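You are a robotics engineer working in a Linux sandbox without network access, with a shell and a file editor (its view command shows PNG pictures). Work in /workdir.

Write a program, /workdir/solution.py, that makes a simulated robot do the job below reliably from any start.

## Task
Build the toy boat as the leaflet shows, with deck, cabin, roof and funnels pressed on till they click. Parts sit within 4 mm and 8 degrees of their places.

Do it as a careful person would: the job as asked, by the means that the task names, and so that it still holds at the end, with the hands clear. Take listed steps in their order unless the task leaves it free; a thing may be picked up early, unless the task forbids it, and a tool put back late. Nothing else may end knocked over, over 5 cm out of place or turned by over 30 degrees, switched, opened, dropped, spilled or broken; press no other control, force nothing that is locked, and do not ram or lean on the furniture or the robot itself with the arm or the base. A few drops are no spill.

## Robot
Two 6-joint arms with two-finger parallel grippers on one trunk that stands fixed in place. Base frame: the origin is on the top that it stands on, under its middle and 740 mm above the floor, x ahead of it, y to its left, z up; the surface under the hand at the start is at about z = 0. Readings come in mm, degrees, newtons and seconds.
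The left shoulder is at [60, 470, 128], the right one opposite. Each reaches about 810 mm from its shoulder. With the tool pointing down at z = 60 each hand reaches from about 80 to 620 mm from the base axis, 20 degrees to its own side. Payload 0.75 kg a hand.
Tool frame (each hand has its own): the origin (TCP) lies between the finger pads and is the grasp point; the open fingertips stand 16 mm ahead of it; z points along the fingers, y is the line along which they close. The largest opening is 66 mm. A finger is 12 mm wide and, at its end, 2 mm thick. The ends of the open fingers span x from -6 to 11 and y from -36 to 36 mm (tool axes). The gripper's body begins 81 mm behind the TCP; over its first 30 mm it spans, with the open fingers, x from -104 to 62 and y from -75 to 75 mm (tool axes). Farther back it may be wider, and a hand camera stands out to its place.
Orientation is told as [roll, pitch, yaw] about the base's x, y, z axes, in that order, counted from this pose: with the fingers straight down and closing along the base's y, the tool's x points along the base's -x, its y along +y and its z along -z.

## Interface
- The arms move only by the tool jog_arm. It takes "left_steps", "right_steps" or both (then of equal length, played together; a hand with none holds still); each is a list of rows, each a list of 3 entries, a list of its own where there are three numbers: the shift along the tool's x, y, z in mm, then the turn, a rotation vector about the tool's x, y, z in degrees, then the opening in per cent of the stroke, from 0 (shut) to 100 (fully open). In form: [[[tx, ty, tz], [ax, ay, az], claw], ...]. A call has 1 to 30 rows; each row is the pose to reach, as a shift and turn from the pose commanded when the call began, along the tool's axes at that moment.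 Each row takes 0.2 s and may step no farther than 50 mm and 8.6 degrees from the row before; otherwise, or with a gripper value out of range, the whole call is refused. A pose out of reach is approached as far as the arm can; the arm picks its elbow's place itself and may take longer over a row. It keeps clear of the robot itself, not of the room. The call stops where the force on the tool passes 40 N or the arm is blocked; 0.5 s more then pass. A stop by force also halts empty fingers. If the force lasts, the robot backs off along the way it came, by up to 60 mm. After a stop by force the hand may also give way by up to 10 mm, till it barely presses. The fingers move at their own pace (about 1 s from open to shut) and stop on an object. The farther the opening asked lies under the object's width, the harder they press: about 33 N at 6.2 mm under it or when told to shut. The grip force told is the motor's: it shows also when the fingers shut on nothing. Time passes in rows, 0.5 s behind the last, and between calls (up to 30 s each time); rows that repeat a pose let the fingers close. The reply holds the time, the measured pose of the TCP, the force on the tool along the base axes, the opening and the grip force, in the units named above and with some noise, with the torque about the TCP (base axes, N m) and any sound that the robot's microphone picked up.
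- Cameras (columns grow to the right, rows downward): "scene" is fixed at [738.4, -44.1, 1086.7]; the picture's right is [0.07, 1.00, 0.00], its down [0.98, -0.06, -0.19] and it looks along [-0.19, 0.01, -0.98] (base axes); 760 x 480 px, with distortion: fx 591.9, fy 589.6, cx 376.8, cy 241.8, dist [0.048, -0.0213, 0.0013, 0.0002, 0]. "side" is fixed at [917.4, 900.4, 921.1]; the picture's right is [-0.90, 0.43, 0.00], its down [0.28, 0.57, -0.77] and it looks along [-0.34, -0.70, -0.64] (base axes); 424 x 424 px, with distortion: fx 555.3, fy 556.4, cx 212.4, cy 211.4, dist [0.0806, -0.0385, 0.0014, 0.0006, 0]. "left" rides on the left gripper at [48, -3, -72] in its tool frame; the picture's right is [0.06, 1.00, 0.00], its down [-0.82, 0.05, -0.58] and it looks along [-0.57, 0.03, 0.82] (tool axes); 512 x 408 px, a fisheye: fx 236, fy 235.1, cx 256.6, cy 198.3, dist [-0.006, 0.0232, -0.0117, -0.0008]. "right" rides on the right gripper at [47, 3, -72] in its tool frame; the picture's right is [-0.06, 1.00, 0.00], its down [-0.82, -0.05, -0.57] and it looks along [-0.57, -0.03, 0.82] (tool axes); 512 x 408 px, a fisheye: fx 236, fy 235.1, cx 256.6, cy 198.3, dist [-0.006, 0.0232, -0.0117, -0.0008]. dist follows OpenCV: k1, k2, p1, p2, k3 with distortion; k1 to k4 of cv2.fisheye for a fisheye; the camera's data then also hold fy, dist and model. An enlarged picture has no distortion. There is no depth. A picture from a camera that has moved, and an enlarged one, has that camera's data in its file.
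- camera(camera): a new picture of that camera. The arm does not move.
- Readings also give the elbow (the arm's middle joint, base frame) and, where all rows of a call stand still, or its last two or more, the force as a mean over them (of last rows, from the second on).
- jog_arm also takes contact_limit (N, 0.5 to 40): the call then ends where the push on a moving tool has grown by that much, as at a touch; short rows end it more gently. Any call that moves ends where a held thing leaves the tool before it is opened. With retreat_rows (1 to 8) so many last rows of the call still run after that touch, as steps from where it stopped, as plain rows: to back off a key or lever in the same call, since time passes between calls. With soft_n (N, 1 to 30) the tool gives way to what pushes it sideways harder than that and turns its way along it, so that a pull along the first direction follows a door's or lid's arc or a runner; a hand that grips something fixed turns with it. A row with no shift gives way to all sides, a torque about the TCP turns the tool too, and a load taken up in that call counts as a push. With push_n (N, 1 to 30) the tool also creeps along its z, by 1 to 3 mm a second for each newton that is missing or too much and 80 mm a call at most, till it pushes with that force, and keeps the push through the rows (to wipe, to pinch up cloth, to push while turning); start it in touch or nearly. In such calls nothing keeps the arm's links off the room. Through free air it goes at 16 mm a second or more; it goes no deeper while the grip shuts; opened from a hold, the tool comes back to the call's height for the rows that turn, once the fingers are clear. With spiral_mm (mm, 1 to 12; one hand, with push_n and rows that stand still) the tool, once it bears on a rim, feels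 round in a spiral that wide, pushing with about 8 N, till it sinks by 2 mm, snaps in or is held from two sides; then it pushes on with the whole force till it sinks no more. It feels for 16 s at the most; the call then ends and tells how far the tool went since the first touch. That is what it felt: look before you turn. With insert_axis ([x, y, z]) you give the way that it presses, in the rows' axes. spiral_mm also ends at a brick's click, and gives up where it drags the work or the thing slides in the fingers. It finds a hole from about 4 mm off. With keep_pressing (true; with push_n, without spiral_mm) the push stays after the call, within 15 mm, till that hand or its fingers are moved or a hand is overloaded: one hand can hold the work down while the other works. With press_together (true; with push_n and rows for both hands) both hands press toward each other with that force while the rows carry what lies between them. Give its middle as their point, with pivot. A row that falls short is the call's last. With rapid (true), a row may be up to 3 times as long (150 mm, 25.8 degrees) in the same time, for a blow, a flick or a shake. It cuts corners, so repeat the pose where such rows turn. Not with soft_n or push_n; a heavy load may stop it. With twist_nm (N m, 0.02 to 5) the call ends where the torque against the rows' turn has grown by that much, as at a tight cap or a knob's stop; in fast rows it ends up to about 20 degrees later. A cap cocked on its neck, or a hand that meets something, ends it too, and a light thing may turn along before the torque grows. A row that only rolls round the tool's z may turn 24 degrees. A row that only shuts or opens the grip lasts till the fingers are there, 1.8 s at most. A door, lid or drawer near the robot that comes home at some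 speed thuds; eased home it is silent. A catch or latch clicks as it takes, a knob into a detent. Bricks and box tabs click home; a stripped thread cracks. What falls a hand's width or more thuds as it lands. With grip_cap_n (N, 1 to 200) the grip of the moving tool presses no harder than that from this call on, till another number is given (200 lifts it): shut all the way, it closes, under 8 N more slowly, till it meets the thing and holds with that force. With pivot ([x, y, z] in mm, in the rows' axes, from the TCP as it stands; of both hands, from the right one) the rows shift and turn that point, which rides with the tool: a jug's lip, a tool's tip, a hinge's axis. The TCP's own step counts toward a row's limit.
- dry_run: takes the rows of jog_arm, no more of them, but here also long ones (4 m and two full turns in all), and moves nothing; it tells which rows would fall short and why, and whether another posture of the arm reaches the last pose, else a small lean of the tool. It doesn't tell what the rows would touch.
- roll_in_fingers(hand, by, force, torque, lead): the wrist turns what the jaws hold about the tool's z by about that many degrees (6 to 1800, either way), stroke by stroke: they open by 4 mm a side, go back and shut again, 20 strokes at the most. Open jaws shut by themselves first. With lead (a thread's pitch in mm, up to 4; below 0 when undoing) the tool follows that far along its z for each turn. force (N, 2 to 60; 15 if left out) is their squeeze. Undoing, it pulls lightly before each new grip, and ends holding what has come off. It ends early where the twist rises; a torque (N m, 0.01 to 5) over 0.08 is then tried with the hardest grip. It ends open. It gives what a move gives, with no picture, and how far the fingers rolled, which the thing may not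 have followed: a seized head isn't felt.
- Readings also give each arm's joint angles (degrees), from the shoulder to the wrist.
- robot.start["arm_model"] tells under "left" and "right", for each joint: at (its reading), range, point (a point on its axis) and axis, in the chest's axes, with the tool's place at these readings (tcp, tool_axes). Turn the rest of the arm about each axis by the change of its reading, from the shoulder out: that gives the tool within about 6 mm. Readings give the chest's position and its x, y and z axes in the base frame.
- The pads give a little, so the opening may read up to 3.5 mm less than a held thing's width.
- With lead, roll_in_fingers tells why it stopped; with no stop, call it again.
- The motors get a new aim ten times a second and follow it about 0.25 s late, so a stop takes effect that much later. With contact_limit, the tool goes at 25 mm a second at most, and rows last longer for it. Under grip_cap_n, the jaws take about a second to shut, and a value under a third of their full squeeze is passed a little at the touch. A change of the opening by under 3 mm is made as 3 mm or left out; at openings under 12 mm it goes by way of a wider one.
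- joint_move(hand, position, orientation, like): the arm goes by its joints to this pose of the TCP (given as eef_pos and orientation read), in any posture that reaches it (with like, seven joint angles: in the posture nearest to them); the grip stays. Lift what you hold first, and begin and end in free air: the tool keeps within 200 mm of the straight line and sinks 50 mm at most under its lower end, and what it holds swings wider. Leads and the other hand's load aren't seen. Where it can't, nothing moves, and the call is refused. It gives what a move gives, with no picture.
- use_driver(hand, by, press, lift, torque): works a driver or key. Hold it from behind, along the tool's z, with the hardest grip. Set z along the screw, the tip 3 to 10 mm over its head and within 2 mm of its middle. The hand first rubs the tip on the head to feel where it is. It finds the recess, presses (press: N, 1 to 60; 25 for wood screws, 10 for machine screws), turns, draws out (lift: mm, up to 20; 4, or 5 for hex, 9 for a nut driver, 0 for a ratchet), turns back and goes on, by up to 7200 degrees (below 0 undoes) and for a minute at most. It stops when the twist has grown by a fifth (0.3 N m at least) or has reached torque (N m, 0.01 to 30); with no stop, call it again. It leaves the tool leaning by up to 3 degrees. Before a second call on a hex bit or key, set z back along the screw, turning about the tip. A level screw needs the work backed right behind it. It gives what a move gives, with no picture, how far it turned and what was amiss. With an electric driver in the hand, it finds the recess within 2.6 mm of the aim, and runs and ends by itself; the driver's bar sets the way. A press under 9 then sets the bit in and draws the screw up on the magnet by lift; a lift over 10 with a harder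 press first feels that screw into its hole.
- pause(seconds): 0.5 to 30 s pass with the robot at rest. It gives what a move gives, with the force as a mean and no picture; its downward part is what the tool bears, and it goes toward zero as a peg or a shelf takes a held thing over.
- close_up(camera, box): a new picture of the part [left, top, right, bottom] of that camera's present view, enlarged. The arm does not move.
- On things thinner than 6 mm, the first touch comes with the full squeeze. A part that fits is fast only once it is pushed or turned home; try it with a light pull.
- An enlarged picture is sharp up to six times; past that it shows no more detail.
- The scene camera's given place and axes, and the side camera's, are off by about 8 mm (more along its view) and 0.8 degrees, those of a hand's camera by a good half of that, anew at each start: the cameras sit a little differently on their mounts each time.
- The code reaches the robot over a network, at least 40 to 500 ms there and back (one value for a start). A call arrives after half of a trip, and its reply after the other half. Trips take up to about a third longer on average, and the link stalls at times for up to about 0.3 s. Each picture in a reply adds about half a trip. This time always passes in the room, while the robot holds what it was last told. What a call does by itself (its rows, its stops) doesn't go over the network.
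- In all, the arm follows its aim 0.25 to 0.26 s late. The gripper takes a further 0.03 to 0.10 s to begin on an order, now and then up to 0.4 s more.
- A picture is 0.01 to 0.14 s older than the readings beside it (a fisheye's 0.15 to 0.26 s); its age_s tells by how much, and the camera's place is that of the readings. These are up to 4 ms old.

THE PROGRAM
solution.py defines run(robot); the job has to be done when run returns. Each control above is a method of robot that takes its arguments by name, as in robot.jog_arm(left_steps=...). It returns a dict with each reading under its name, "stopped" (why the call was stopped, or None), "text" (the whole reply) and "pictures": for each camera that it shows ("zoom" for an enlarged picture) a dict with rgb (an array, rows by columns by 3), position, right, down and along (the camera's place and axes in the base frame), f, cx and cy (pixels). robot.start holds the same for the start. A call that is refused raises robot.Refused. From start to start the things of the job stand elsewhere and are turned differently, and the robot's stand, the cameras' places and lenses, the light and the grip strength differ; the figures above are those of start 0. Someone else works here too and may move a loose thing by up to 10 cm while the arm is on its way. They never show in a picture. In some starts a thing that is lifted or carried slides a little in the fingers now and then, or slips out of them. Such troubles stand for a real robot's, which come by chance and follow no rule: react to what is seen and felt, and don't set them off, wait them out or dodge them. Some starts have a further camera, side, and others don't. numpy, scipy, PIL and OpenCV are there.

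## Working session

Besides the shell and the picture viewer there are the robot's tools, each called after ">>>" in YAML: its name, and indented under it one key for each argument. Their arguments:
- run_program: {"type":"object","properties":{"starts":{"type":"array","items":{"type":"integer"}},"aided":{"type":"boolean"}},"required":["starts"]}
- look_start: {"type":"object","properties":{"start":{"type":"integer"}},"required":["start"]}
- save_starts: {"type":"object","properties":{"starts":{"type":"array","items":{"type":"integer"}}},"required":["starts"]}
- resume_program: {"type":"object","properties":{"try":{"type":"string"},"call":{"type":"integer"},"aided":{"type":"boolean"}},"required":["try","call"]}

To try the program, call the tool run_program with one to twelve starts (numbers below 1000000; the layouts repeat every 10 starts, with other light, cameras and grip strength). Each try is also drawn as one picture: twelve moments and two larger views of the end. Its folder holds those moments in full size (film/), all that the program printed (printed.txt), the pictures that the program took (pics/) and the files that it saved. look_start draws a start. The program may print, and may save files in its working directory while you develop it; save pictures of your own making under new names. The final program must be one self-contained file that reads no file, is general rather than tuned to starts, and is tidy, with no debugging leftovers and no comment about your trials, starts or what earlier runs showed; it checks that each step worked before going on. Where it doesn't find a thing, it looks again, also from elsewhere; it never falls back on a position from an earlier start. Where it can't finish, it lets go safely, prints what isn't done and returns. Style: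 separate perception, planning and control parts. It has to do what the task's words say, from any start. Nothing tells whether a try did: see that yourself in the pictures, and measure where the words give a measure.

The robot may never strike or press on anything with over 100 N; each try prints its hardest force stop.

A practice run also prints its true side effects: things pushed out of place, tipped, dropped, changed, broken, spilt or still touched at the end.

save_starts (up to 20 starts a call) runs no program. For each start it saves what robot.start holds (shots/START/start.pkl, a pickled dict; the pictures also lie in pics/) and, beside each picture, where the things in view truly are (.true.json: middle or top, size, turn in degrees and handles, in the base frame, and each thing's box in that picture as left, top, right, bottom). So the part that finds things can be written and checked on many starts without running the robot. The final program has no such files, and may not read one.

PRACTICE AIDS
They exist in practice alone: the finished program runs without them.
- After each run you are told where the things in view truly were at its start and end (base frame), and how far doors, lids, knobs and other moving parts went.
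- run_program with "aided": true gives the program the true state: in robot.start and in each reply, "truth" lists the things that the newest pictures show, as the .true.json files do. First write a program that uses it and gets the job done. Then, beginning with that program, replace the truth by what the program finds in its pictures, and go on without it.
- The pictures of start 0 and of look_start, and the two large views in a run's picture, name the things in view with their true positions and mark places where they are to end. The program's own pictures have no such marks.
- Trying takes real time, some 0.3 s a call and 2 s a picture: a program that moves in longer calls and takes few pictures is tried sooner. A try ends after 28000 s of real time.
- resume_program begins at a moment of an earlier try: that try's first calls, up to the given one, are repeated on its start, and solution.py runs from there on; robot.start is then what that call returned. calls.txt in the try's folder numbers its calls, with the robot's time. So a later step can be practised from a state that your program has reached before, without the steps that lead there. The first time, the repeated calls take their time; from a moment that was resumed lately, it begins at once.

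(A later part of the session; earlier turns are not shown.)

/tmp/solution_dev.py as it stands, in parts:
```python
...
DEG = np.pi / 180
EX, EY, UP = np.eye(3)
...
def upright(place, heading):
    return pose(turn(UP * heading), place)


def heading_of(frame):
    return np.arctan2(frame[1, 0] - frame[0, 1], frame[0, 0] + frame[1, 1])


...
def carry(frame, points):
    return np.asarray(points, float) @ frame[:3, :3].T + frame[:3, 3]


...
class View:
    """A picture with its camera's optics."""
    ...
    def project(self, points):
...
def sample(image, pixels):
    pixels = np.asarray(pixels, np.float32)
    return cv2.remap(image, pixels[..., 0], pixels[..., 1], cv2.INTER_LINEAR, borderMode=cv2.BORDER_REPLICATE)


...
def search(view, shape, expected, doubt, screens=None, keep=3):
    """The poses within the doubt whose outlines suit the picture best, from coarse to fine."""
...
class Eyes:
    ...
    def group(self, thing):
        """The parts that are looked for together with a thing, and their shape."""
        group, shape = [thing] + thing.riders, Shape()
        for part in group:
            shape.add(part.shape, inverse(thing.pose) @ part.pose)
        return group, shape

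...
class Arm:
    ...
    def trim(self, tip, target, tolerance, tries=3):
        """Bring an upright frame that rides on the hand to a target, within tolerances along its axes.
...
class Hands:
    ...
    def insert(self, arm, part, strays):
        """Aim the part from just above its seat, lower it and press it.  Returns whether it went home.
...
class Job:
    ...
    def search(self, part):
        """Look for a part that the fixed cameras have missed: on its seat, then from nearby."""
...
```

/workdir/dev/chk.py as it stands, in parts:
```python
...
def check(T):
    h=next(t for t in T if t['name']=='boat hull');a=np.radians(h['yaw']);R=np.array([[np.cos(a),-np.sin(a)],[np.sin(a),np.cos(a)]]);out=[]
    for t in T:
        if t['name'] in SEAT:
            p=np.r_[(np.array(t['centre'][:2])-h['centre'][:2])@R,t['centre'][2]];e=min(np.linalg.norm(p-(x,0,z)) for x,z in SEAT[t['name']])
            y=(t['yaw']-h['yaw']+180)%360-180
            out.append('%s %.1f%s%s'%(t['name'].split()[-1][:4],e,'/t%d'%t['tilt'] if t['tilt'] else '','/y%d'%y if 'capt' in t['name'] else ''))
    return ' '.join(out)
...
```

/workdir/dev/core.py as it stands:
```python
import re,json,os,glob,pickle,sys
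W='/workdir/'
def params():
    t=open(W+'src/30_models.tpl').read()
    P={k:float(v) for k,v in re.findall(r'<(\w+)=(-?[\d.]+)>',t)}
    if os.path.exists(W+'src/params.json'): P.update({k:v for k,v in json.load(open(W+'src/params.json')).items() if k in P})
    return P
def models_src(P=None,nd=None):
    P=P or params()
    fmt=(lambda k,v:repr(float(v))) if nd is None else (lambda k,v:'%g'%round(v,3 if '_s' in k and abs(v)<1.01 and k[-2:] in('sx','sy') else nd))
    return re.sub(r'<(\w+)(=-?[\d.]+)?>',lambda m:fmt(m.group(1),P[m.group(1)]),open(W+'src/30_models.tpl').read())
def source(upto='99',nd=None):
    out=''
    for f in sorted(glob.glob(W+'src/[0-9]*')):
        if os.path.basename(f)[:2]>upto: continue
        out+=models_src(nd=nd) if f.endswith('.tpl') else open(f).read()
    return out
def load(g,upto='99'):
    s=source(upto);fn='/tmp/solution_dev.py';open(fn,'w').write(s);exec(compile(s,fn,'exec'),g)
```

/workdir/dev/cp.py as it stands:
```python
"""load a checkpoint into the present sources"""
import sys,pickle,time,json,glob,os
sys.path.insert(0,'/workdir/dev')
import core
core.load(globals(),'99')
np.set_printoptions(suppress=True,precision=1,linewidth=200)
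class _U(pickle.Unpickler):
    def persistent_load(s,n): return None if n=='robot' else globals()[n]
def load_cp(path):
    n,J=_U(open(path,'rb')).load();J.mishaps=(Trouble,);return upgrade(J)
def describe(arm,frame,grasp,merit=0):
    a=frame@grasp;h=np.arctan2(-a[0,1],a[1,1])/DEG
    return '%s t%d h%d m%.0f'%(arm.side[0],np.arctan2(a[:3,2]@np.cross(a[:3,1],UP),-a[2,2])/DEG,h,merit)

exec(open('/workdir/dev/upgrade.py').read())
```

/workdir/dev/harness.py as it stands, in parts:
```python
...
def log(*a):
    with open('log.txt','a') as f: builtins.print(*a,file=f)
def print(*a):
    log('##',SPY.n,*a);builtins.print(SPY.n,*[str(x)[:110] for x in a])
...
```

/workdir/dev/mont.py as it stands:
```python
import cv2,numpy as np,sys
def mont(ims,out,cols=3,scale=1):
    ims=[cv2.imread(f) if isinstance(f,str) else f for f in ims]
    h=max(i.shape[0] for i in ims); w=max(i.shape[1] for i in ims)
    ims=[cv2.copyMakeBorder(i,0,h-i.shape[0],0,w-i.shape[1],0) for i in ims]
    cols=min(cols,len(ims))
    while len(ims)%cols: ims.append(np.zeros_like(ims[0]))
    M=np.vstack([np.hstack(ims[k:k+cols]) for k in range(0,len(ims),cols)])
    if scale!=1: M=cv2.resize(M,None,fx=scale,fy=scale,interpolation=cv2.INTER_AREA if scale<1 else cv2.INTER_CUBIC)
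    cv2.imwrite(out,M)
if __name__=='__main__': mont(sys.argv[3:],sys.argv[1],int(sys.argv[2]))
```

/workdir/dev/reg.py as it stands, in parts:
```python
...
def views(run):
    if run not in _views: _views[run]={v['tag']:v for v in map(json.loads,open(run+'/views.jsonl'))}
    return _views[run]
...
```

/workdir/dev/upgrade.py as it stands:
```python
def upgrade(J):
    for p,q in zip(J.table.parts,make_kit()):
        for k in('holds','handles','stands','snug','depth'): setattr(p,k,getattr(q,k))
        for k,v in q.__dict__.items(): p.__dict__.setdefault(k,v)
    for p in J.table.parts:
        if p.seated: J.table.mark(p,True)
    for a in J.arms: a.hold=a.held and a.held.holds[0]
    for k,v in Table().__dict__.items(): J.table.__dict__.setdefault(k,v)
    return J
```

```bash
cd /workdir && cat > /tmp/t8.py <<'EOF'
import json,glob,re,sys,numpy as np
sys.path.insert(0,'dev');from chk import check
for run in sorted(glob.glob('runs/03*')+glob.glob('runs/026*')):
    L=open(run+'/log.txt').read();m=re.search(r'-- take (\d+) captain.*? t(-?\d+) h(-?\d+).*?trim.*?-> (\[.*?\]).*?held (\S+)',L,re.S)
    if not m: continue
    T=[json.loads(l) for l in open(run+'/truth.jsonl')];y0=next(q['yaw'] for r in T if r[0]>=int(m.group(1)) for q in r[3] if 'captain' in q['name'])
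    print(run[9:],'t',m.group(2),'h',m.group(3),'rel',round(int(m.group(3))-y0),m.group(4),'w',m.group(5),re.search(r'capt \S+',check(T[-1][3])).group(0))
EOF
python /tmp/t8.py; python - <<'EOF'
import sys;sys.path.insert(0,'/workdir/dev')
from mont import mont
r='/workdir/runs/031_start50/'
mont([r+'view_0476_0.jpg',r+'view_0480_0.jpg',r+'view_0487_0.jpg',r+'view_0489_0.jpg',r+'view_0498_0.jpg',r+'view_0502_0.jpg'],'/tmp/m.png',3)
EOF
```

```text
start23 t 24 h -118 rel -210 [0.2 0.1 0. ] w 16.5 capt 0.7/y1
start27 t 24 h -116 rel -208 [-0.9  0.9 -1.7] w 16.5 capt 1.5/y-1
start33 t 20 h -117 rel -209 [ 0.1  1.1 -1.1] w 16.4 capt 1.3/y0
start34 t 24 h -119 rel -210 [ 0.  -0.2  0.6] w 16.4 capt 1.2/y-1
start35 t 25 h -118 rel -209 [-1.  -0.7  0.4] w 16.6 capt 0.4/y-2
start36 t 24 h -115 rel -209 [ 0.6  0.8 -1.4] w 16.5 capt 2.0/y0
start37 t 24 h -117 rel -209 [ 0.4  0.4 -0.9] w 16.6 capt 1.0/y1
start38 t 29 h -109 rel -195 [-0.2  0.1 -1.1] w 16.2 capt 0.5/y0
start39 t 25 h -116 rel -210 [-0.1  0.5 -1.2] w 16.3 capt 1.0/y1
start40 t 24 h -112 rel -209 [-0.3  0.3 -0.8] w 16.4 capt 2.3/y0
start41 t 24 h -115 rel -210 [-1.   0.1 -0.8] w 16.3 capt 2.0/y0
start42 t 24 h -121 rel -209 [-0.4  0.7 -0.8] w 16.4 capt 1.7/y-1
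start43 t 24 h -117 rel -209 [-1.2  0.7  0.6] w 16.6 capt 1.0/y-1
start44 t 24 h -119 rel -210 [ 0.9  0.9 -0.6] w 16.4 capt 0.7/y0
start45 t 23 h -119 rel -210 [-0.5 -0.7  1.2] w 16.5 capt 0.6/y1
start46 t 29 h -115 rel -209 [-0.3 -0.1  0.8] w 16.4 capt 1.2/y-17
start47 t 29 h -102 rel -194 [ 0.3  0.5 -0.8] w 16.2 capt 1.9/y0
start48 t 30 h -109 rel -195 [-1.3  0.1 -0.1] w 16.2 capt 0.7/y0
start49 t 24 h -116 rel -210 [-0.7 -0.  -0.6] w 16.4 capt 0.4/y0
start50 t 24 h -113 rel -210 [-0.   0.1 -1.3] w 16.5 capt 0.7/y25
start51 t 24 h -116 rel -211 [-0.4  0.1 -1. ] w 16.4 capt 1.2/y1
start53 t 29 h -102 rel -194 [-1.1  0.5 -0.2] w 16.2 capt 0.9/y0
```

View /tmp/m.png

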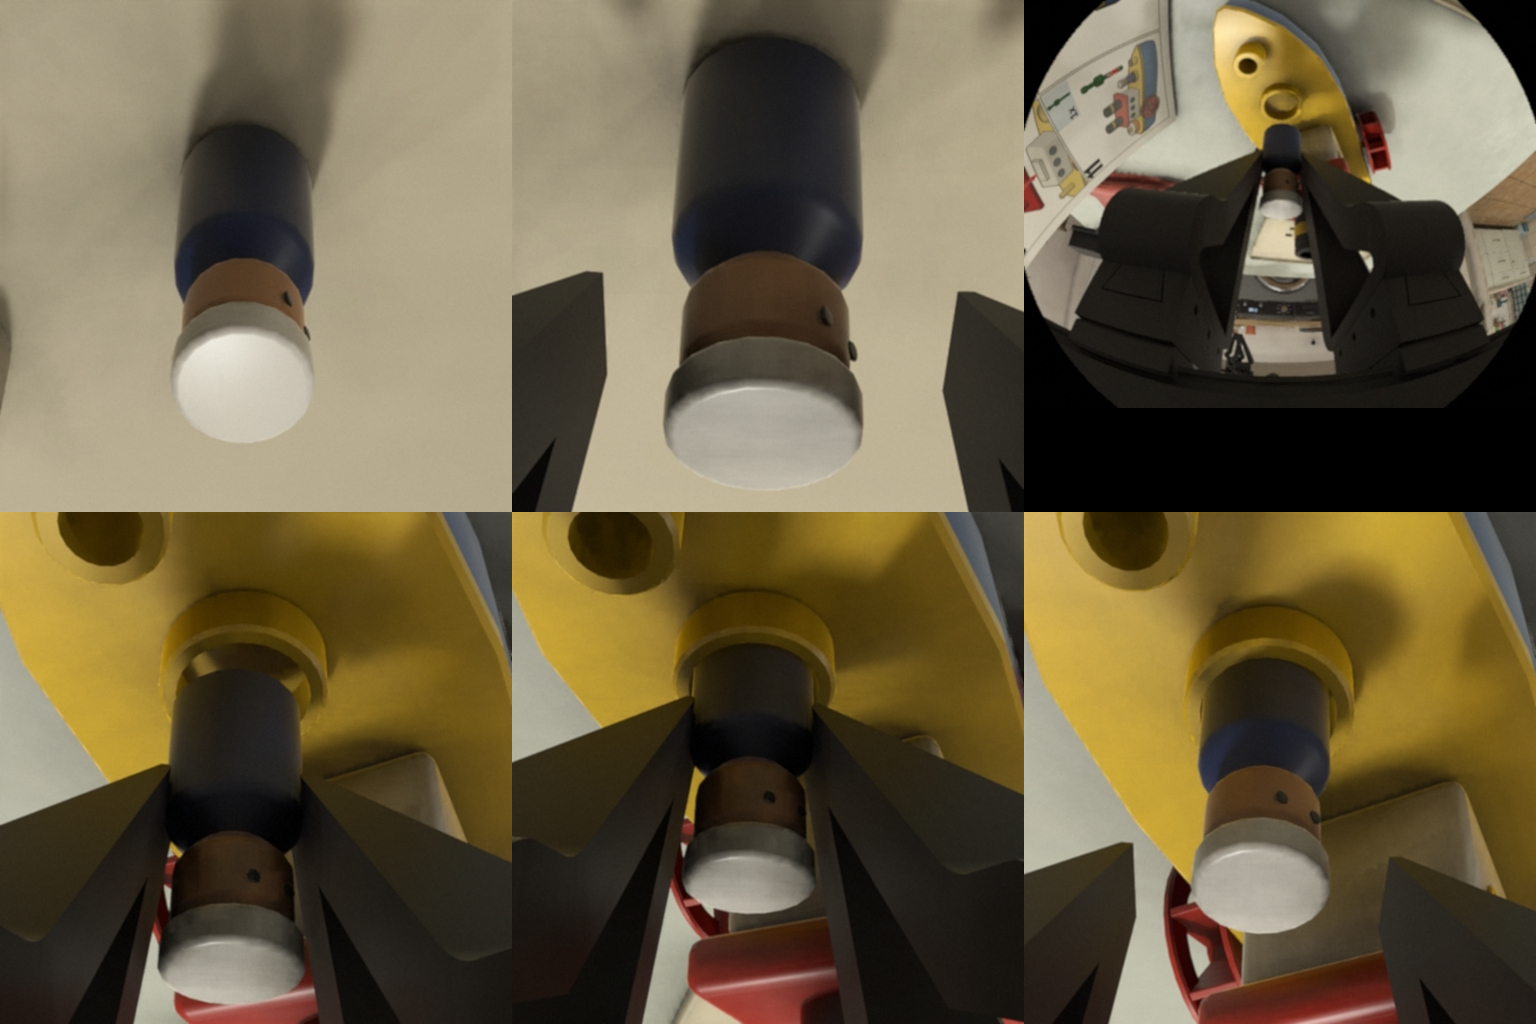

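```bash
cd /workdir && cat > dev/sub.py <<'EOF'
def sub(path,old,new):
    path='/workdir/src/'+path
    s=open(path).read();assert s.count(old)==1,(path,old,s.count(old));open(path,'w').write(s.replace(old,new))
EOF
cat > dev/sights.py <<'EOF'
"""logged sightings with their views"""
def sights(run):
    V={v['tag']:v for v in map(json.loads,open(run+'/views.jsonl'))}
    for s in map(json.loads,open(run+'/sights.jsonl')):
        def view(s=s):
            d=V[s['view']];rgb=cv2.imread(run+'/'+s['view']+'.jpg')[...,::-1]
            return View(dict(rgb=rgb,right=EX,down=EY,along=UP,position=(0,0,0),f=d['focal'][0],fy=d['focal'][1],cx=d['centre'][0],cy=d['centre'][1],model=d['model'],dist=d['dist']),tuple(d['cast']))
        yield s,view
EOF
cat > /tmp/t9.py <<'EOF'
exec(open('/workdir/dev/cp.py').read());exec(open('/workdir/dev/sights.py').read())
from mont import mont
ims=[]
for run in sorted(glob.glob('runs/031*'))[:11:2]:
    T=[json.loads(l) for l in open(run+'/truth.jsonl')];row=[]
    S=[(s,v) for s,v in sights(run) if s['body']=='captain' and s['cam']=='left' and s['slack']==1]
    for s,view in [S[k] for k in (0,2,3,4,-1)]:
        v=view();f=np.array(s['frame']);q=next(q for r in T if r[0]>=s['n'] for q in r[3] if 'captain' in q['name'])
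        f=f@upright((0,0,0),q['yaw']*DEG-heading_of(np.array(s['campose'])@f))
        a,z=np.meshgrid(np.arange(-180,90,1.0)*DEG,np.arange(38,26,-.125))
        im=sample(v.rgb,v.project(carry(f,np.stack([7.7*np.cos(a),7.7*np.sin(a),z],-1))))
        im=np.clip(im*110/np.percentile(im[30:70],70),0,255).astype(np.uint8)[...,::-1].copy();im[:6,::30]=255;im[::16,:5]=255;row.append(im)
    ims+=row
mont(ims,'/tmp/m.png',5)
EOF
python /tmp/t9.py
```

```text
(no output)
```

View /tmp/m.png

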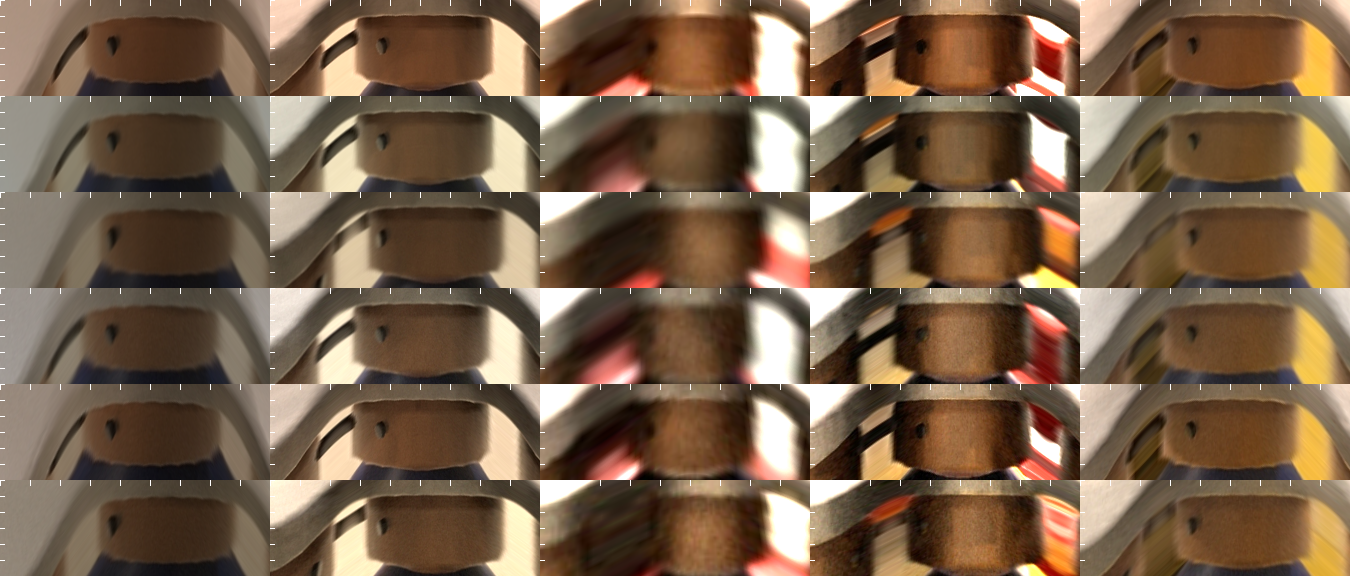

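```bash
cd /workdir && wc -l src/* && cat src/10_geometry.py src/20_shape.py src/30_models.tpl
```

```text
   100 src/10_geometry.py
   233 src/20_shape.py
   139 src/30_models.tpl
   307 src/40_fit.py
   151 src/50_world.py
   157 src/52_kit.py
   237 src/55_eyes.py
   255 src/60_plan.py
   190 src/70_arm.py
   177 src/80_build.py
   230 src/90_job.py
   132 src/params.json
  2308 total
"""Build the toy boat of the leaflet with two arms and their hand cameras.

Lengths are in mm.  A pose is a 4 x 4 matrix; a twist is a small motion (shift, turn in
radians) along a pose's own axes.
"""
import itertools

import cv2
import numpy as np
from scipy.optimize import lsq_linear
from scipy.spatial.transform import Rotation

# ======================================================================================
# Geometry
# ======================================================================================

DEG = np.pi / 180
EX, EY, UP = np.eye(3)
FINGERS_DOWN = np.diag([-1.0, 1.0, -1.0])


def unit(v):
    v = np.asarray(v, float)
    return v / np.maximum(np.linalg.norm(v, axis=-1, keepdims=True), 1e-12)


def turn(vector):
    return cv2.Rodrigues(np.asarray(vector, float).reshape(3, 1))[0]


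def turn_vector(matrix):
    return Rotation.from_matrix(matrix).as_rotvec()


def pose(rotation=np.eye(3), place=(0, 0, 0)):
    result = np.eye(4)
    result[:3, :3], result[:3, 3] = rotation, place
    return result


def shift(x, y, z):
    return pose(place=(x, y, z))


def upright(place, heading):
    return pose(turn(UP * heading), place)


def heading_of(frame):
    return np.arctan2(frame[1, 0] - frame[0, 1], frame[0, 0] + frame[1, 1])


def lean_of(frame):
    return np.arccos(np.clip(frame[2, 2], -1, 1))


def wrapped(angle, period=2 * np.pi):
    return (angle + period / 2) % period - period / 2


def inverse(frame):
    return pose(frame[:3, :3].T, -frame[:3, :3].T @ frame[:3, 3])


def carry(frame, points):
    return np.asarray(points, float) @ frame[:3, :3].T + frame[:3, 3]


def twisted(frame, twist):
    return frame @ pose(turn(twist[3:]), twist[:3])


def twist_between(first, second):
    step = inverse(first) @ second
    return np.r_[step[:3, 3], turn_vector(step[:3, :3])]


def twist_map(frame):
    """The matrix that tells a twist of `frame` along the axes of its parent."""
    rotation = frame[:3, :3]
    result = np.zeros((6, 6))
    result[:3, :3] = result[3:, 3:] = rotation
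    result[:3, 3:] = np.cross(frame[:3, 3], rotation.T).T
    return result


def spread(shifts, turns_deg):
    """The covariance of a twist from its standard deviations."""
    return np.diag(np.r_[np.ones(3) * shifts, np.ones(3) * turns_deg * DEG] ** 2)


def oddness(twist, doubt):
    """The square of how many standard deviations a twist is long."""
    return twist @ np.linalg.solve(doubt, twist)


def resting_spread(frame, slide, spin_deg, height=0.7, lean_deg=0.4):
    """The covariance of a pose that rests on a level floor."""
    axes = twist_map(pose(frame[:3, :3].T))
    return axes @ spread((slide, slide, height), (lean_deg, lean_deg, spin_deg)) @ axes.T

# ======================================================================================
# Perception: shapes and their outlines
# ======================================================================================

class Shape:
    """A rigid thing: sampled curves that may show as edges, and a skin that hides things.

    A curve sample is a ball of some radius on a core line, with the normals of the two faces
    that meet there.  That covers sharp edges, rounded edges, cylinders and cones alike.
    """

    def __init__(self, step=1.0):
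        self.step = step
        self.curves = np.zeros((0, 18))
        self.skin = np.zeros((0, 3, 3))
        self.skin_paint = np.zeros(0, int)
        self.points = None

    def add(self, other, frame=np.eye(4)):
        curves = other.curves.copy()
        curves[:, :3] = carry(frame, curves[:, :3])
        for k in (3, 6, 9):
            curves[:, k:k + 3] = curves[:, k:k + 3] @ frame[:3, :3].T
        self.curves = np.vstack([self.curves, curves])
        self.skin = np.concatenate([self.skin, carry(frame, other.skin)])
        self.skin_paint = np.r_[self.skin_paint, other.skin_paint]
        return self

    def curve(self, core, along, first, second, step, paint, radius=0.0, slope=0.0, kind="ridge",
              crease=1.0):
        """kind: a "ridge" can be a silhouette, a "seam" never is, a "tube" always is."""
        rows = np.zeros((len(core), 18))
        rows[:, :3], rows[:, 3:6], rows[:, 6:9], rows[:, 9:12] = core, along, first, second
        cosine = (rows[:, 6:9] * rows[:, 9:12]).sum(1)
        width = {"ridge": np.sqrt(np.clip((1 + cosine) / 2, 0, 1)), "seam": 2, "tube": -2}[kind]
        for k, value in enumerate((radius, slope, width, crease * (kind != "tube"), step, paint)):
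            rows[:, 12 + k] = value
        self.curves = np.vstack([self.curves, rows])

    def fractions(self, length, least=1):
        count = max(least, int(length / self.step + 0.37))
        return (np.arange(count)[:, None] + 0.5) / count, length / count

    def line(self, start, end, first, second, paint, **style):
        start, end = np.asarray(start, float), np.asarray(end, float)
        share, step = self.fractions(np.linalg.norm(end - start))
        self.curve(start + share * (end - start), unit(end - start), first, second, step, paint, **style)

    def cover(self, rings, paint, capped=True):
        """Skin between rings that run anticlockwise and rise on the outside."""
        rings = np.asarray(rings, float)
        if capped:
            rings = np.concatenate([np.broadcast_to(rings[0].mean(0), rings[:1].shape), rings,
                                    np.broadcast_to(rings[-1].mean(0), rings[:1].shape)])
        following = np.roll(rings, -1, axis=1)
        skin = np.concatenate([np.stack([rings[:-1], following[:-1], following[1:]], 2),
                               np.stack([rings[:-1], following[1:], rings[1:]], 2)]).reshape(-1, 3, 3)
        skin = skin[np.linalg.norm(np.cross(skin[:, 1] - skin[:, 0], skin[:, 2] - skin[:, 0]), axis=1) > 1e-3]
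        self.skin = np.concatenate([self.skin, skin])
        self.skin_paint = np.r_[self.skin_paint, np.full(len(skin), paint)]

    def loft(self, rings, paint, levels=None, uprights=True):
        """A flat-faced body through polygons; `levels` names those whose edges are drawn."""
        rings = np.asarray(rings, float)
        following = np.roll(rings, -1, axis=1)
        sides = unit(np.cross(following[:-1] - rings[1:], following[1:] - rings[:-1]))
        lids = np.broadcast_to(UP, rings[:1].shape)
        faces = np.concatenate([-lids, sides, lids])

        def edge(start, end, first, second):
            bend = np.cross(first, second) @ unit(end - start)
            if abs(bend) > 0.05:
                self.line(start, end, first, second, paint, kind="ridge" if bend > 0 else "seam",
                          crease=float(first @ second < 0.75))

        for level in range(len(rings)):
            for k in range(rings.shape[1]):
                if levels is None or level in levels:
                    edge(rings[level, k], following[level, k], faces[level + 1, k], faces[level, k])
                if uprights and level + 1 < len(rings) and rings[level + 1, k, 2] > rings[level, k, 2]:
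                    edge(rings[level, k], rings[level + 1, k], sides[level, k - 1], sides[level, k])
        self.cover(rings, paint)
        return self

    def block(self, low, high, radius, paint, foot=True, crease=0.5):
        """A box with rounded edges; without `foot` it grows out of a face under it."""
        low, high = np.array(low, float) + radius, np.array(high, float) - radius
        if not foot:
            low[2] -= radius
        for axis in range(3):
            others = [(axis + 1) % 3, (axis + 2) % 3]
            for signs in ((1, 1), (1, -1), (-1, 1), (-1, -1)):
                start, normals = low.copy(), np.eye(3)[others] * np.array(signs)[:, None]
                start[others] = np.where(np.array(signs) > 0, high[others], low[others])
                end = start.copy()
                end[axis] = high[axis]
                if foot or normals[:, 2].min() >= 0:
                    self.line(start, end, *normals, paint, radius=radius, crease=crease)
        corners = np.array([[high[0], low[1]], high[:2], [low[0], high[1]], low[:2]]).repeat(2, axis=0)
        outward = np.array([[0, -1], [1, 0], [1, 0], [0, 1], [0, 1], [-1, 0], [-1, 0], [0, -1]])
        self.cover([np.c_[corners + outward * grow, np.full(8, z)] for grow, z in
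                    ((0, low[2] - radius * foot), (radius, low[2]), (radius, high[2]), (0, high[2] + radius))], paint)
        return self

    def lathe(self, profile, paint, centre=(0, 0), crease=1.0, sides=12, capped=True):
        """A turned body from (radius, height, rounding) points, rising on the outside.

        A rounding of None draws no edge at that point.  `paint` may be a list, one entry a point.
        """
        points = np.array([p[:2] for p in profile], float)
        paints = np.broadcast_to(paint, len(points))
        ways = np.vstack([[1, 0], unit(np.diff(points, axis=0)), [-1, 0]])
        normals = np.c_[ways[:, 1], -ways[:, 0]]
        middle = np.r_[centre, 0.0]
        rims = []
        for k, (point, rounding) in enumerate(zip(points, (p[2] for p in profile))):
            first, second = normals[k], normals[k + 1]
            convex = first[0] * second[1] - first[1] * second[0] > 1e-6
            radius = (rounding or 0) * convex
            core = point - radius * (first + second) / max(1 + first @ second, 1e-6)
            rims.append([core + radius * n for n in (first, unit(first + second), second)][:3 if radius else 1])
            if rounding is None:
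                continue
            share, step = self.fractions(2 * np.pi * point[0], 12)
            out = np.c_[np.cos(2 * np.pi * share), np.sin(2 * np.pi * share), 0 * share]
            self.curve(middle + out * core[0] + UP * core[1], np.cross(UP, out), out * first[0] + UP * first[1],
                       out * second[0] + UP * second[1], step, paints[k], radius=radius,
                       kind="ridge" if convex else "seam",
                       crease=crease * (radius < 1.6) * (1.0 if first @ second < 0.9 or not convex else 0.0))
        for k in range(len(points) - 1):
            start, end, normal = rims[k][-1], rims[k + 1][0], normals[k + 1]
            if normal[0] > 0.7 and end[1] - start[1] > 0.5 and (profile[k][2], profile[k + 1][2]) != (None, None):
                share, step = self.fractions(end[1] - start[1])
                wall = start + share * (end - start)
                radius = wall[:, 0] / normal[0]
                self.curve(middle + UP * (wall[:, 1] - radius * normal[1])[:, None], UP, EX, EX, step, paints[k],
                           radius=radius, slope=normal[1], kind="tube")
        angles = np.arange(sides) * 2 * np.pi / sides
        count = len(self.skin)
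        self.cover([middle + np.c_[r * np.cos(angles), r * np.sin(angles), np.full(sides, z)]
                    for rim in rims for r, z in rim], paints[0], capped)
        nearest = np.searchsorted(np.maximum.accumulate(points[:, 1]), self.skin[count:, :, 2].mean(1), "right") - 1
        self.skin_paint[count:] = paints[np.clip(nearest, 0, len(points) - 1)]
        return self

    def drop(self, where):
        """Leave out the curve samples whose core points `where` picks."""
        self.curves = self.curves[~where(self.curves[:, :3])]
        return self

    def cloud(self):
        """Points every few mm along the skin's edges."""
        if self.points is None:
            first, second = self.skin.reshape(-1, 3), np.roll(self.skin, 1, axis=1).reshape(-1, 3)
            counts = (np.linalg.norm(second - first, axis=1) / 2.5).astype(int) + 1
            points = np.vstack([np.linspace(a, b, n, endpoint=False) for a, b, n in zip(first, second, counts)])
            self.points = points[np.unique(np.round(points / 3), axis=0, return_index=True)[1]]
        return self.points


def first_hits(rays, skin):
    """For rays from the origin: the multiple of each at which it meets the skin, and the face."""
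    normals = np.cross(skin[:, 1] - skin[:, 0], skin[:, 2] - skin[:, 0])
    offsets = (normals * skin[:, 0]).sum(1)
    facing = np.flatnonzero(offsets < 0)
    reach, face = np.full(len(rays), np.inf), np.zeros(len(rays), int)
    rays32 = rays.astype(np.float32)
    inside = np.ones((len(rays), len(facing)), bool)
    for k in range(3):
        inside &= rays32 @ np.cross(skin[facing, k], skin[facing, k - 1]).astype(np.float32).T >= 0
    ray, hit = np.nonzero(inside)
    hit = facing[hit]
    multiple = offsets[hit] / np.minimum((rays[ray] * normals[hit]).sum(1), -1e-9)
    order = np.argsort(-multiple)
    reach[ray[order]], face[ray[order]] = multiple[order], hit[order]
    return reach, face


class Outline:
    """The edges of a shape that a view shows, with the shape at a pose in the camera's frame."""

    def __init__(self, view, shape, frame, screens=None, gap=3.0, clipped=True):
        curves, eye = shape.curves, inverse(frame)[:3, 3]
        sight = curves[:, :3] - eye
        size = curves[:, 16] * view.focal[0] / np.linalg.norm(sight, axis=1)
        kept = np.flatnonzero(np.diff(np.floor(np.r_[0, np.cumsum(size / gap)])) > 0)
        curves, sight, size = curves[kept], sight[kept], np.maximum(size[kept], gap)
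        core, along, first, second = (curves[:, k:k + 3] for k in (0, 3, 6, 9))
        radius, slope, width, crease = curves[:, 12:16].T
        ahead = (sight * along).sum(1)
        square = sight - along * ahead[:, None]
        towards, middle = unit(square), unit(first + second)
        across = np.cross(along, towards)
        tip = (-radius - slope * ahead) / np.maximum(np.linalg.norm(square, axis=1), 1e-9)
        side = np.sqrt(np.clip(1 - slope ** 2 - tip ** 2, 0, 1))
        normal = [slope[:, None] * along + tip[:, None] * towards + sign * side[:, None] * across for sign in (1, -1)]
        valid = [(side > 0.05) & ((n * middle).sum(1) >= width) for n in normal]
        points = [core + radius[:, None] * n for n in normal + [middle]]
        facing = np.maximum((unit(sight) * first).sum(1), (unit(sight) * second).sum(1))
        valid.append((crease > 0) & (facing < -0.08))
        valid, count = np.concatenate(valid), len(curves)
        source = np.tile(np.arange(count), 3)[valid]
        self.source = kept[source]
        self.points, self.normals = np.vstack(points)[valid], np.vstack(normal + [across])[valid]
        self.along, self.paint = along[source], curves[source, 17].astype(int)
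        self.rim = (np.arange(3 * count) < 2 * count)[valid]
        seen_length = np.linalg.norm(np.cross(unit(sight), along), axis=1)[source]
        self.weight = seen_length * size[source] / gap * np.where(self.rim, 1, crease[source])
        self.blur = np.where(self.rim, 0, 0.4 * radius[source])
        self.whole = self.weight.sum()
        self.keep((view.shows(carry(frame, self.points)) | (not clipped)) & (seen_length > 0.2))
        skin, paints = carry(frame, shape.skin), shape.skin_paint
        if screens is not None:
            skin, paints = np.concatenate([skin, screens.skin]), np.r_[paints, screens.skin_paint]
        rays = carry(frame, self.points + 0.3 * self.normals * self.rim[:, None])
        self.keep((1 - first_hits(rays, skin)[0]) * np.linalg.norm(rays, axis=1) < 1.0)
        reach, face = first_hits(carry(frame, self.points + 1.5 * self.normals), skin)
        self.border = self.rim & (np.isinf(reach) | (paints[face] != self.paint))

    def keep(self, chosen):
        for name in ("source", "points", "normals", "along", "paint", "rim", "weight", "blur"):
            setattr(self, name, getattr(self, name)[chosen])

    def in_picture(self, view, frame):
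        """Pixels, unit normals and tangents in the picture, and pixels a mm across the edge."""
        pixels, moved, ahead = (view.project(carry(frame, self.points + 0.1 * d))
                                for d in (0, self.normals, self.along))
        tangent = unit(ahead - pixels)
        normal = tangent[:, ::-1] * (1, -1)
        scale = 10 * ((moved - pixels) * normal).sum(1)
        return pixels, normal * np.sign(scale)[:, None], tangent, np.abs(scale)


# ======================================================================================
# Perception: the parts of the kit and the fingers
# ======================================================================================

BLUE, YELLOW, RED, ORANGE, GREEN, BLACK, WHITE, GREY, NAVY, PLAIN = range(10)
NEUTRAL = (BLACK, WHITE, GREY, NAVY)


def boat_ring(half, z):
    half = np.array(half, float)
    ring = np.vstack([half * (1, -1), half[::-1]])
    return np.c_[ring, np.full(len(ring), z)]


def hull_shape():
    outer = [(-105, <h_y0=17.5>), (<h_x1=-97>, <h_y1=30>), (<h_x2=-80>, <h_y2=35>), (<h_x3=25>, <h_y2>), (<h_x4=55>, <h_y4=31>), (<h_x5=80>, <h_y5=21>), (<h_x6=97>, <h_y6=9.5>), (105, <h_y7=2>)]
    inner = [(<i_x0=-101>, <i_y0=16>), (<i_x1=-94>, <i_y1=26.5>), (<i_x2=-79.5>, <i_y2=31>), (<i_x3=25>, <i_y2>), (<i_x4=54>, <i_y4=27>), (<i_x5=78>, <i_y5=17.5>), (<i_x6=94>, <i_y6=6.5>), (<i_x7=99>, <i_y7=1>)]
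    keel = np.array(outer) * (<k_sx=0.95>, <k_sy=0.82>)
    floor = np.array(inner) * (<f_sx=0.95>, <f_sy=0.78>)
    shape = Shape(1.5).loft([boat_ring(keel, 0), boat_ring(outer, <k_z=14>), boat_ring(outer, 40), boat_ring(inner, 40),
                             boat_ring(inner, <k_z>), boat_ring(floor, FLOOR_Z)], BLUE, levels=(0, 1, 2, 3))
    shape.drop(lambda p: (np.abs(p[:, 0] - NOTCH_X) < 4.5) & (p[:, 2] > 30))
    for side in (1, -1):
        for way in (1, -1):
            x = NOTCH_X + way * <n_w=4>
            shape.line((x, side * <i_y2>, 40), (x, side * <h_y2>, 40), UP, -way * EX, BLUE)
            for y, out in ((<i_y2>, -side), (<h_y2>, side)):
                shape.line((x, side * y, <n_z=26>), (x, side * y, 40), out * EY, -way * EX, BLUE)
    for middle in POCKETS_X:
        for way in (1, -1):
            near, far, arm = (middle + way * d for d in (<b_in=15.7>, <b_out=18.2>, <b_arm=9>))
            for y0, y1, x0 in ((-<b_yo=11.2>, <b_yo>, near), (<b_yi=8.7>, <b_yo>, arm), (-<b_yo>, -<b_yi>, arm)):
                shape.block((min(x0, far), y0, FLOOR_Z), (max(x0, far), y1, <b_z=10>), 0, BLUE, foot=False)
    return shape


def deck_shape():
    edge = [(-<d_l=105>, <d_y0=17.5>), (<d_x1=-97>, <d_y1=30>), (<d_x2=-80>, <d_y2=35>), (<d_x3=25>, <d_y2>), (<d_x4=55>, <d_y4=31>), (<d_x5=80>, <d_y5=21>), (<d_x6=97>, <d_y6=9.5>), (<d_l>, <d_y7=2>)]
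    top = np.array(edge) * (<d_sx=0.993>, <d_sy=0.98>)
    shape = Shape(1.5).loft([boat_ring(edge, <d_z0=4>), boat_ring(edge, <d_z1=7>), boat_ring(top, DECK_TOP)], YELLOW)
    shape.cover([boat_ring(np.array(edge) * (0.9, 0.8), z) for z in (0, <d_z0>)], YELLOW)
    shape.curves[:, 15] = 0
    shape.step = 1.0
    shape.block((CABIN_X - <d_bx=28>, -<d_by=15>, DECK_TOP), (CABIN_X + <d_bx>, <d_by>, <d_bz=20>), <d_br=1>, YELLOW, foot=False)
    shape.lathe([(<p_r=4.7>, DECK_TOP, None), (<p_r>, <p_z=32>, 0), (<p_r2=3.5>, <p_top=35>, 0)], YELLOW, (POST_X, 0))
    shape.lathe([(<c_ro=12.2>, DECK_TOP, None), (<c_ro>, <c_z=16>, 0.4), (<c_ri=9.8>, <c_z>, 0.4), (<c_ri>, DECK_TOP, None)],
                YELLOW, (CUP_X, 0))
    shape.lathe([(<s_ro=7>, DECK_TOP, None), (<s_ro>, <s_z=24>, 0.4), (<s_ri=4.5>, <s_z>, 0.4), (<s_ri>, DECK_TOP, None)],
                YELLOW, (SOCKET_X, 0))
    return shape


def axle_shape():
    half = Shape().lathe([(<a_r=6>, 0, None), (<a_r>, <a_l=28>, 0.5), (<a_rod=3.3>, <a_l>, None), (<a_rod>, <w_0=38>, 0)], YELLOW)
    for low, high in ((<w_0>, <w_1=40>), (<w_2=51.5>, <w_3=53.5>)):
        half.lathe([(<w_ri=19.5>, low + 0.3, None), (<w_ri>, low, 0), (<w_ro=26>, low, 0), (<w_ro>, high, 0), (<w_ri>, high, 0),
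                    (<w_ri>, high - 0.3, None)], RED, sides=16)
    half.lathe([(22, <w_1>, None), (22, <w_2>, None)], RED)
    return Shape().add(half, pose(turn(EY * np.pi / 2))).add(half, pose(turn(-EY * np.pi / 2)))


def ballast_shape():
    """Its glossy sides mirror what is round it, so only the top counts as grey."""
    shape = Shape().block((-<g_x=15>, -<g_y=8>, 0), (<g_x>, <g_y>, 21), <g_r=0.8>, PLAIN, crease=0.5)
    shape.drop(lambda p: p[:, 2] > 19.9)
    return shape.block((-<g_tx=14.8>, -<g_ty=7.8>, <g_z0=20.4>), (<g_tx>, <g_ty>, <g_z=22>), 0.7, GREY, crease=0)


def cabin_shape():
    shape = Shape().block((-<e_x=33>, -<e_y=20>, 0), (<e_x>, <e_y>, CABIN_TOP), <e_r=2.5>, WHITE, crease=0.3)
    shape.block((-<r_x=17>, -<r_y=10>, CABIN_TOP), (<r_x>, <r_y>, <r_z=39>), <r_r=1>, WHITE, foot=False)
    porthole = Shape().lathe([(<o_r=5.3>, 0, None), (<o_r>, <o_h=0.5>, 0), (<o_ri=3.8>, <o_h>, 0), (<o_ri>, 0.1, None)], PLAIN, sides=6)
    for side in (1, -1):
        for x in (-<o_x=20>, 0, <o_x>):
            shape.add(porthole, pose(turn(-side * EX * np.pi / 2), (x, side * <e_y>, <o_z=20>)))
    return shape


def roof_shape():
    shape = Shape().block((-<t_x=38>, -<t_y=25>, 0), (<t_x>, <t_y>, ROOF_TOP), <t_r=2.5>, RED, crease=0.2)
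    for x in (-PEG_X, PEG_X):
        shape.lathe([(<q_r=4.7>, ROOF_TOP, None), (<q_r>, <q_z=19>, 0), (<q_r2=3.5>, <q_top=22>, 0)], RED, (x, 0))
    return shape


def funnel_shape():
    return Shape().lathe([(<u_r=10.2>, 0, 0.5), (<u_r>, <u_b0=20>, 0), (<u_r>, <u_b1=26.5>, 0), (<u_r>, <u_top=36>, 0.8),
                          (<u_ri=7.7>, <u_top>, 0.4), (<u_ri>, 30, None)], [PLAIN, YELLOW, BLACK, BLACK, BLACK, BLACK])


def buoy_shape(paint):
    return Shape().lathe([(<l_ri=6>, 5, None), (<l_ri>, 0, <l_fi=4.5>), (<l_ro=16>, 0, <l_fo=4.8>), (<l_ro>, <l_z=10>, <l_fo>), (<l_ri>, <l_z>, <l_fi>),
                          (<l_ri>, 5, None)], paint, capped=False)


def captain_shape():
    shape = Shape().lathe([(<m_r=9>, 0, 1), (<m_r>, <m_z=20>, 0), (<m_rs=6>, <m_zs=24.5>, 0)], [PLAIN, NAVY, NAVY])
    shape.add(Shape().lathe([(<m_r>, <m_z> - 0.5, 0), (<m_r> - 0.1, <m_z>, None)], NAVY, crease=0))
    shape.lathe([(<m_rh=7.4>, <m_zh=24>, <m_fh=4.5>), (<m_rh>, <m_zc=36.3>, None)], PLAIN)
    return shape.lathe([(<m_rc=8.3>, <m_zc>, 0.6), (<m_rc>, <m_top=41>, 0.6)], WHITE)


def mast_shape():
    shape = Shape().lathe([(<s_r=3.9>, 0, <s_f=1>), (<s_r>, <s_z0=48>, None)], GREEN)
    shape.lathe([(<s_rc=9.5>, <s_z0>, <s_fc=2>), (<s_rc>, <s_z1=63>, <s_fc>), (<s_r2=4>, <s_z1>, None), (<s_r2>, <s_z2=82>, 0)], GREEN)
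    return shape.lathe([(<s_rk=6>, <s_z2>, <s_fk=2>), (<s_rk>, <s_top=93>, <s_fk>)], GREEN)


def tray_shape():
    def ring(inset, z):
        x, y, cut = 110 - inset, 135 - inset, 6
        corner = np.array([(x, y - cut), (x - cut, y)])
        return np.c_[np.vstack([corner, corner[::-1] * (-1, 1), -corner, corner[::-1] * (1, -1)]), np.full(8, z)]

    return Shape(3.0).loft([ring(<y_0=3>, 0), ring(0, TRAY_RIM), ring(<y_2=3>, TRAY_RIM), ring(<y_3=5>, TRAY_FLOOR)], PLAIN,
                           levels=(1, 2, 3), uprights=False)


def finger_shape(opening, margin=0.0):
    """Both fingers in the tool's frame; with a margin, as a screen that hides a little more."""
    sections = ((<F_n2=17.1>, <F_f2=-21.6>, <F_i2=5.3>, <F_o2=16>, -40), (<F_n=4.85>, <F_f=-4.85>, <F_i=0.3>, <F_o=1.8>, 16 + margin))
    if margin:
        sections = ((24, -30, 6, 32, -70), (23, -25, 5, 30, -48)) + sections
    shape = Shape()
    for side in (1, -1):
        rings = [[(x, side * (opening / 2 + y), z) for x, y in ((far - margin, inner - margin / 3), (near + margin, inner - margin / 3),
                                                                (near + margin, outer + margin), (far - margin, outer + margin))][::side]
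                 for near, far, inner, outer, z in sections]
        shape.loft(rings, BLACK, levels=(len(sections) - 1,))
    shape.curves[:, 15] = 0
    return shape


TRAY_FLOOR, TRAY_RIM = 4.0, 13.0
FLOOR_Z, NOTCH_X, POCKETS_X = <FLOOR=4>, <NOTCH=-35>, (<POCK0=-68>, <POCK1=30>)
DECK_TOP, POST_X, CABIN_X, CUP_X, SOCKET_X = <DTOP=8>, <POST=-80>, <CABX=-20>, <CUP=42>, <SOCK=76>
CABIN_TOP, ROOF_TOP, PEG_X = <CTOP=34>, <RTOP=10>, <PEG=18.5>
```

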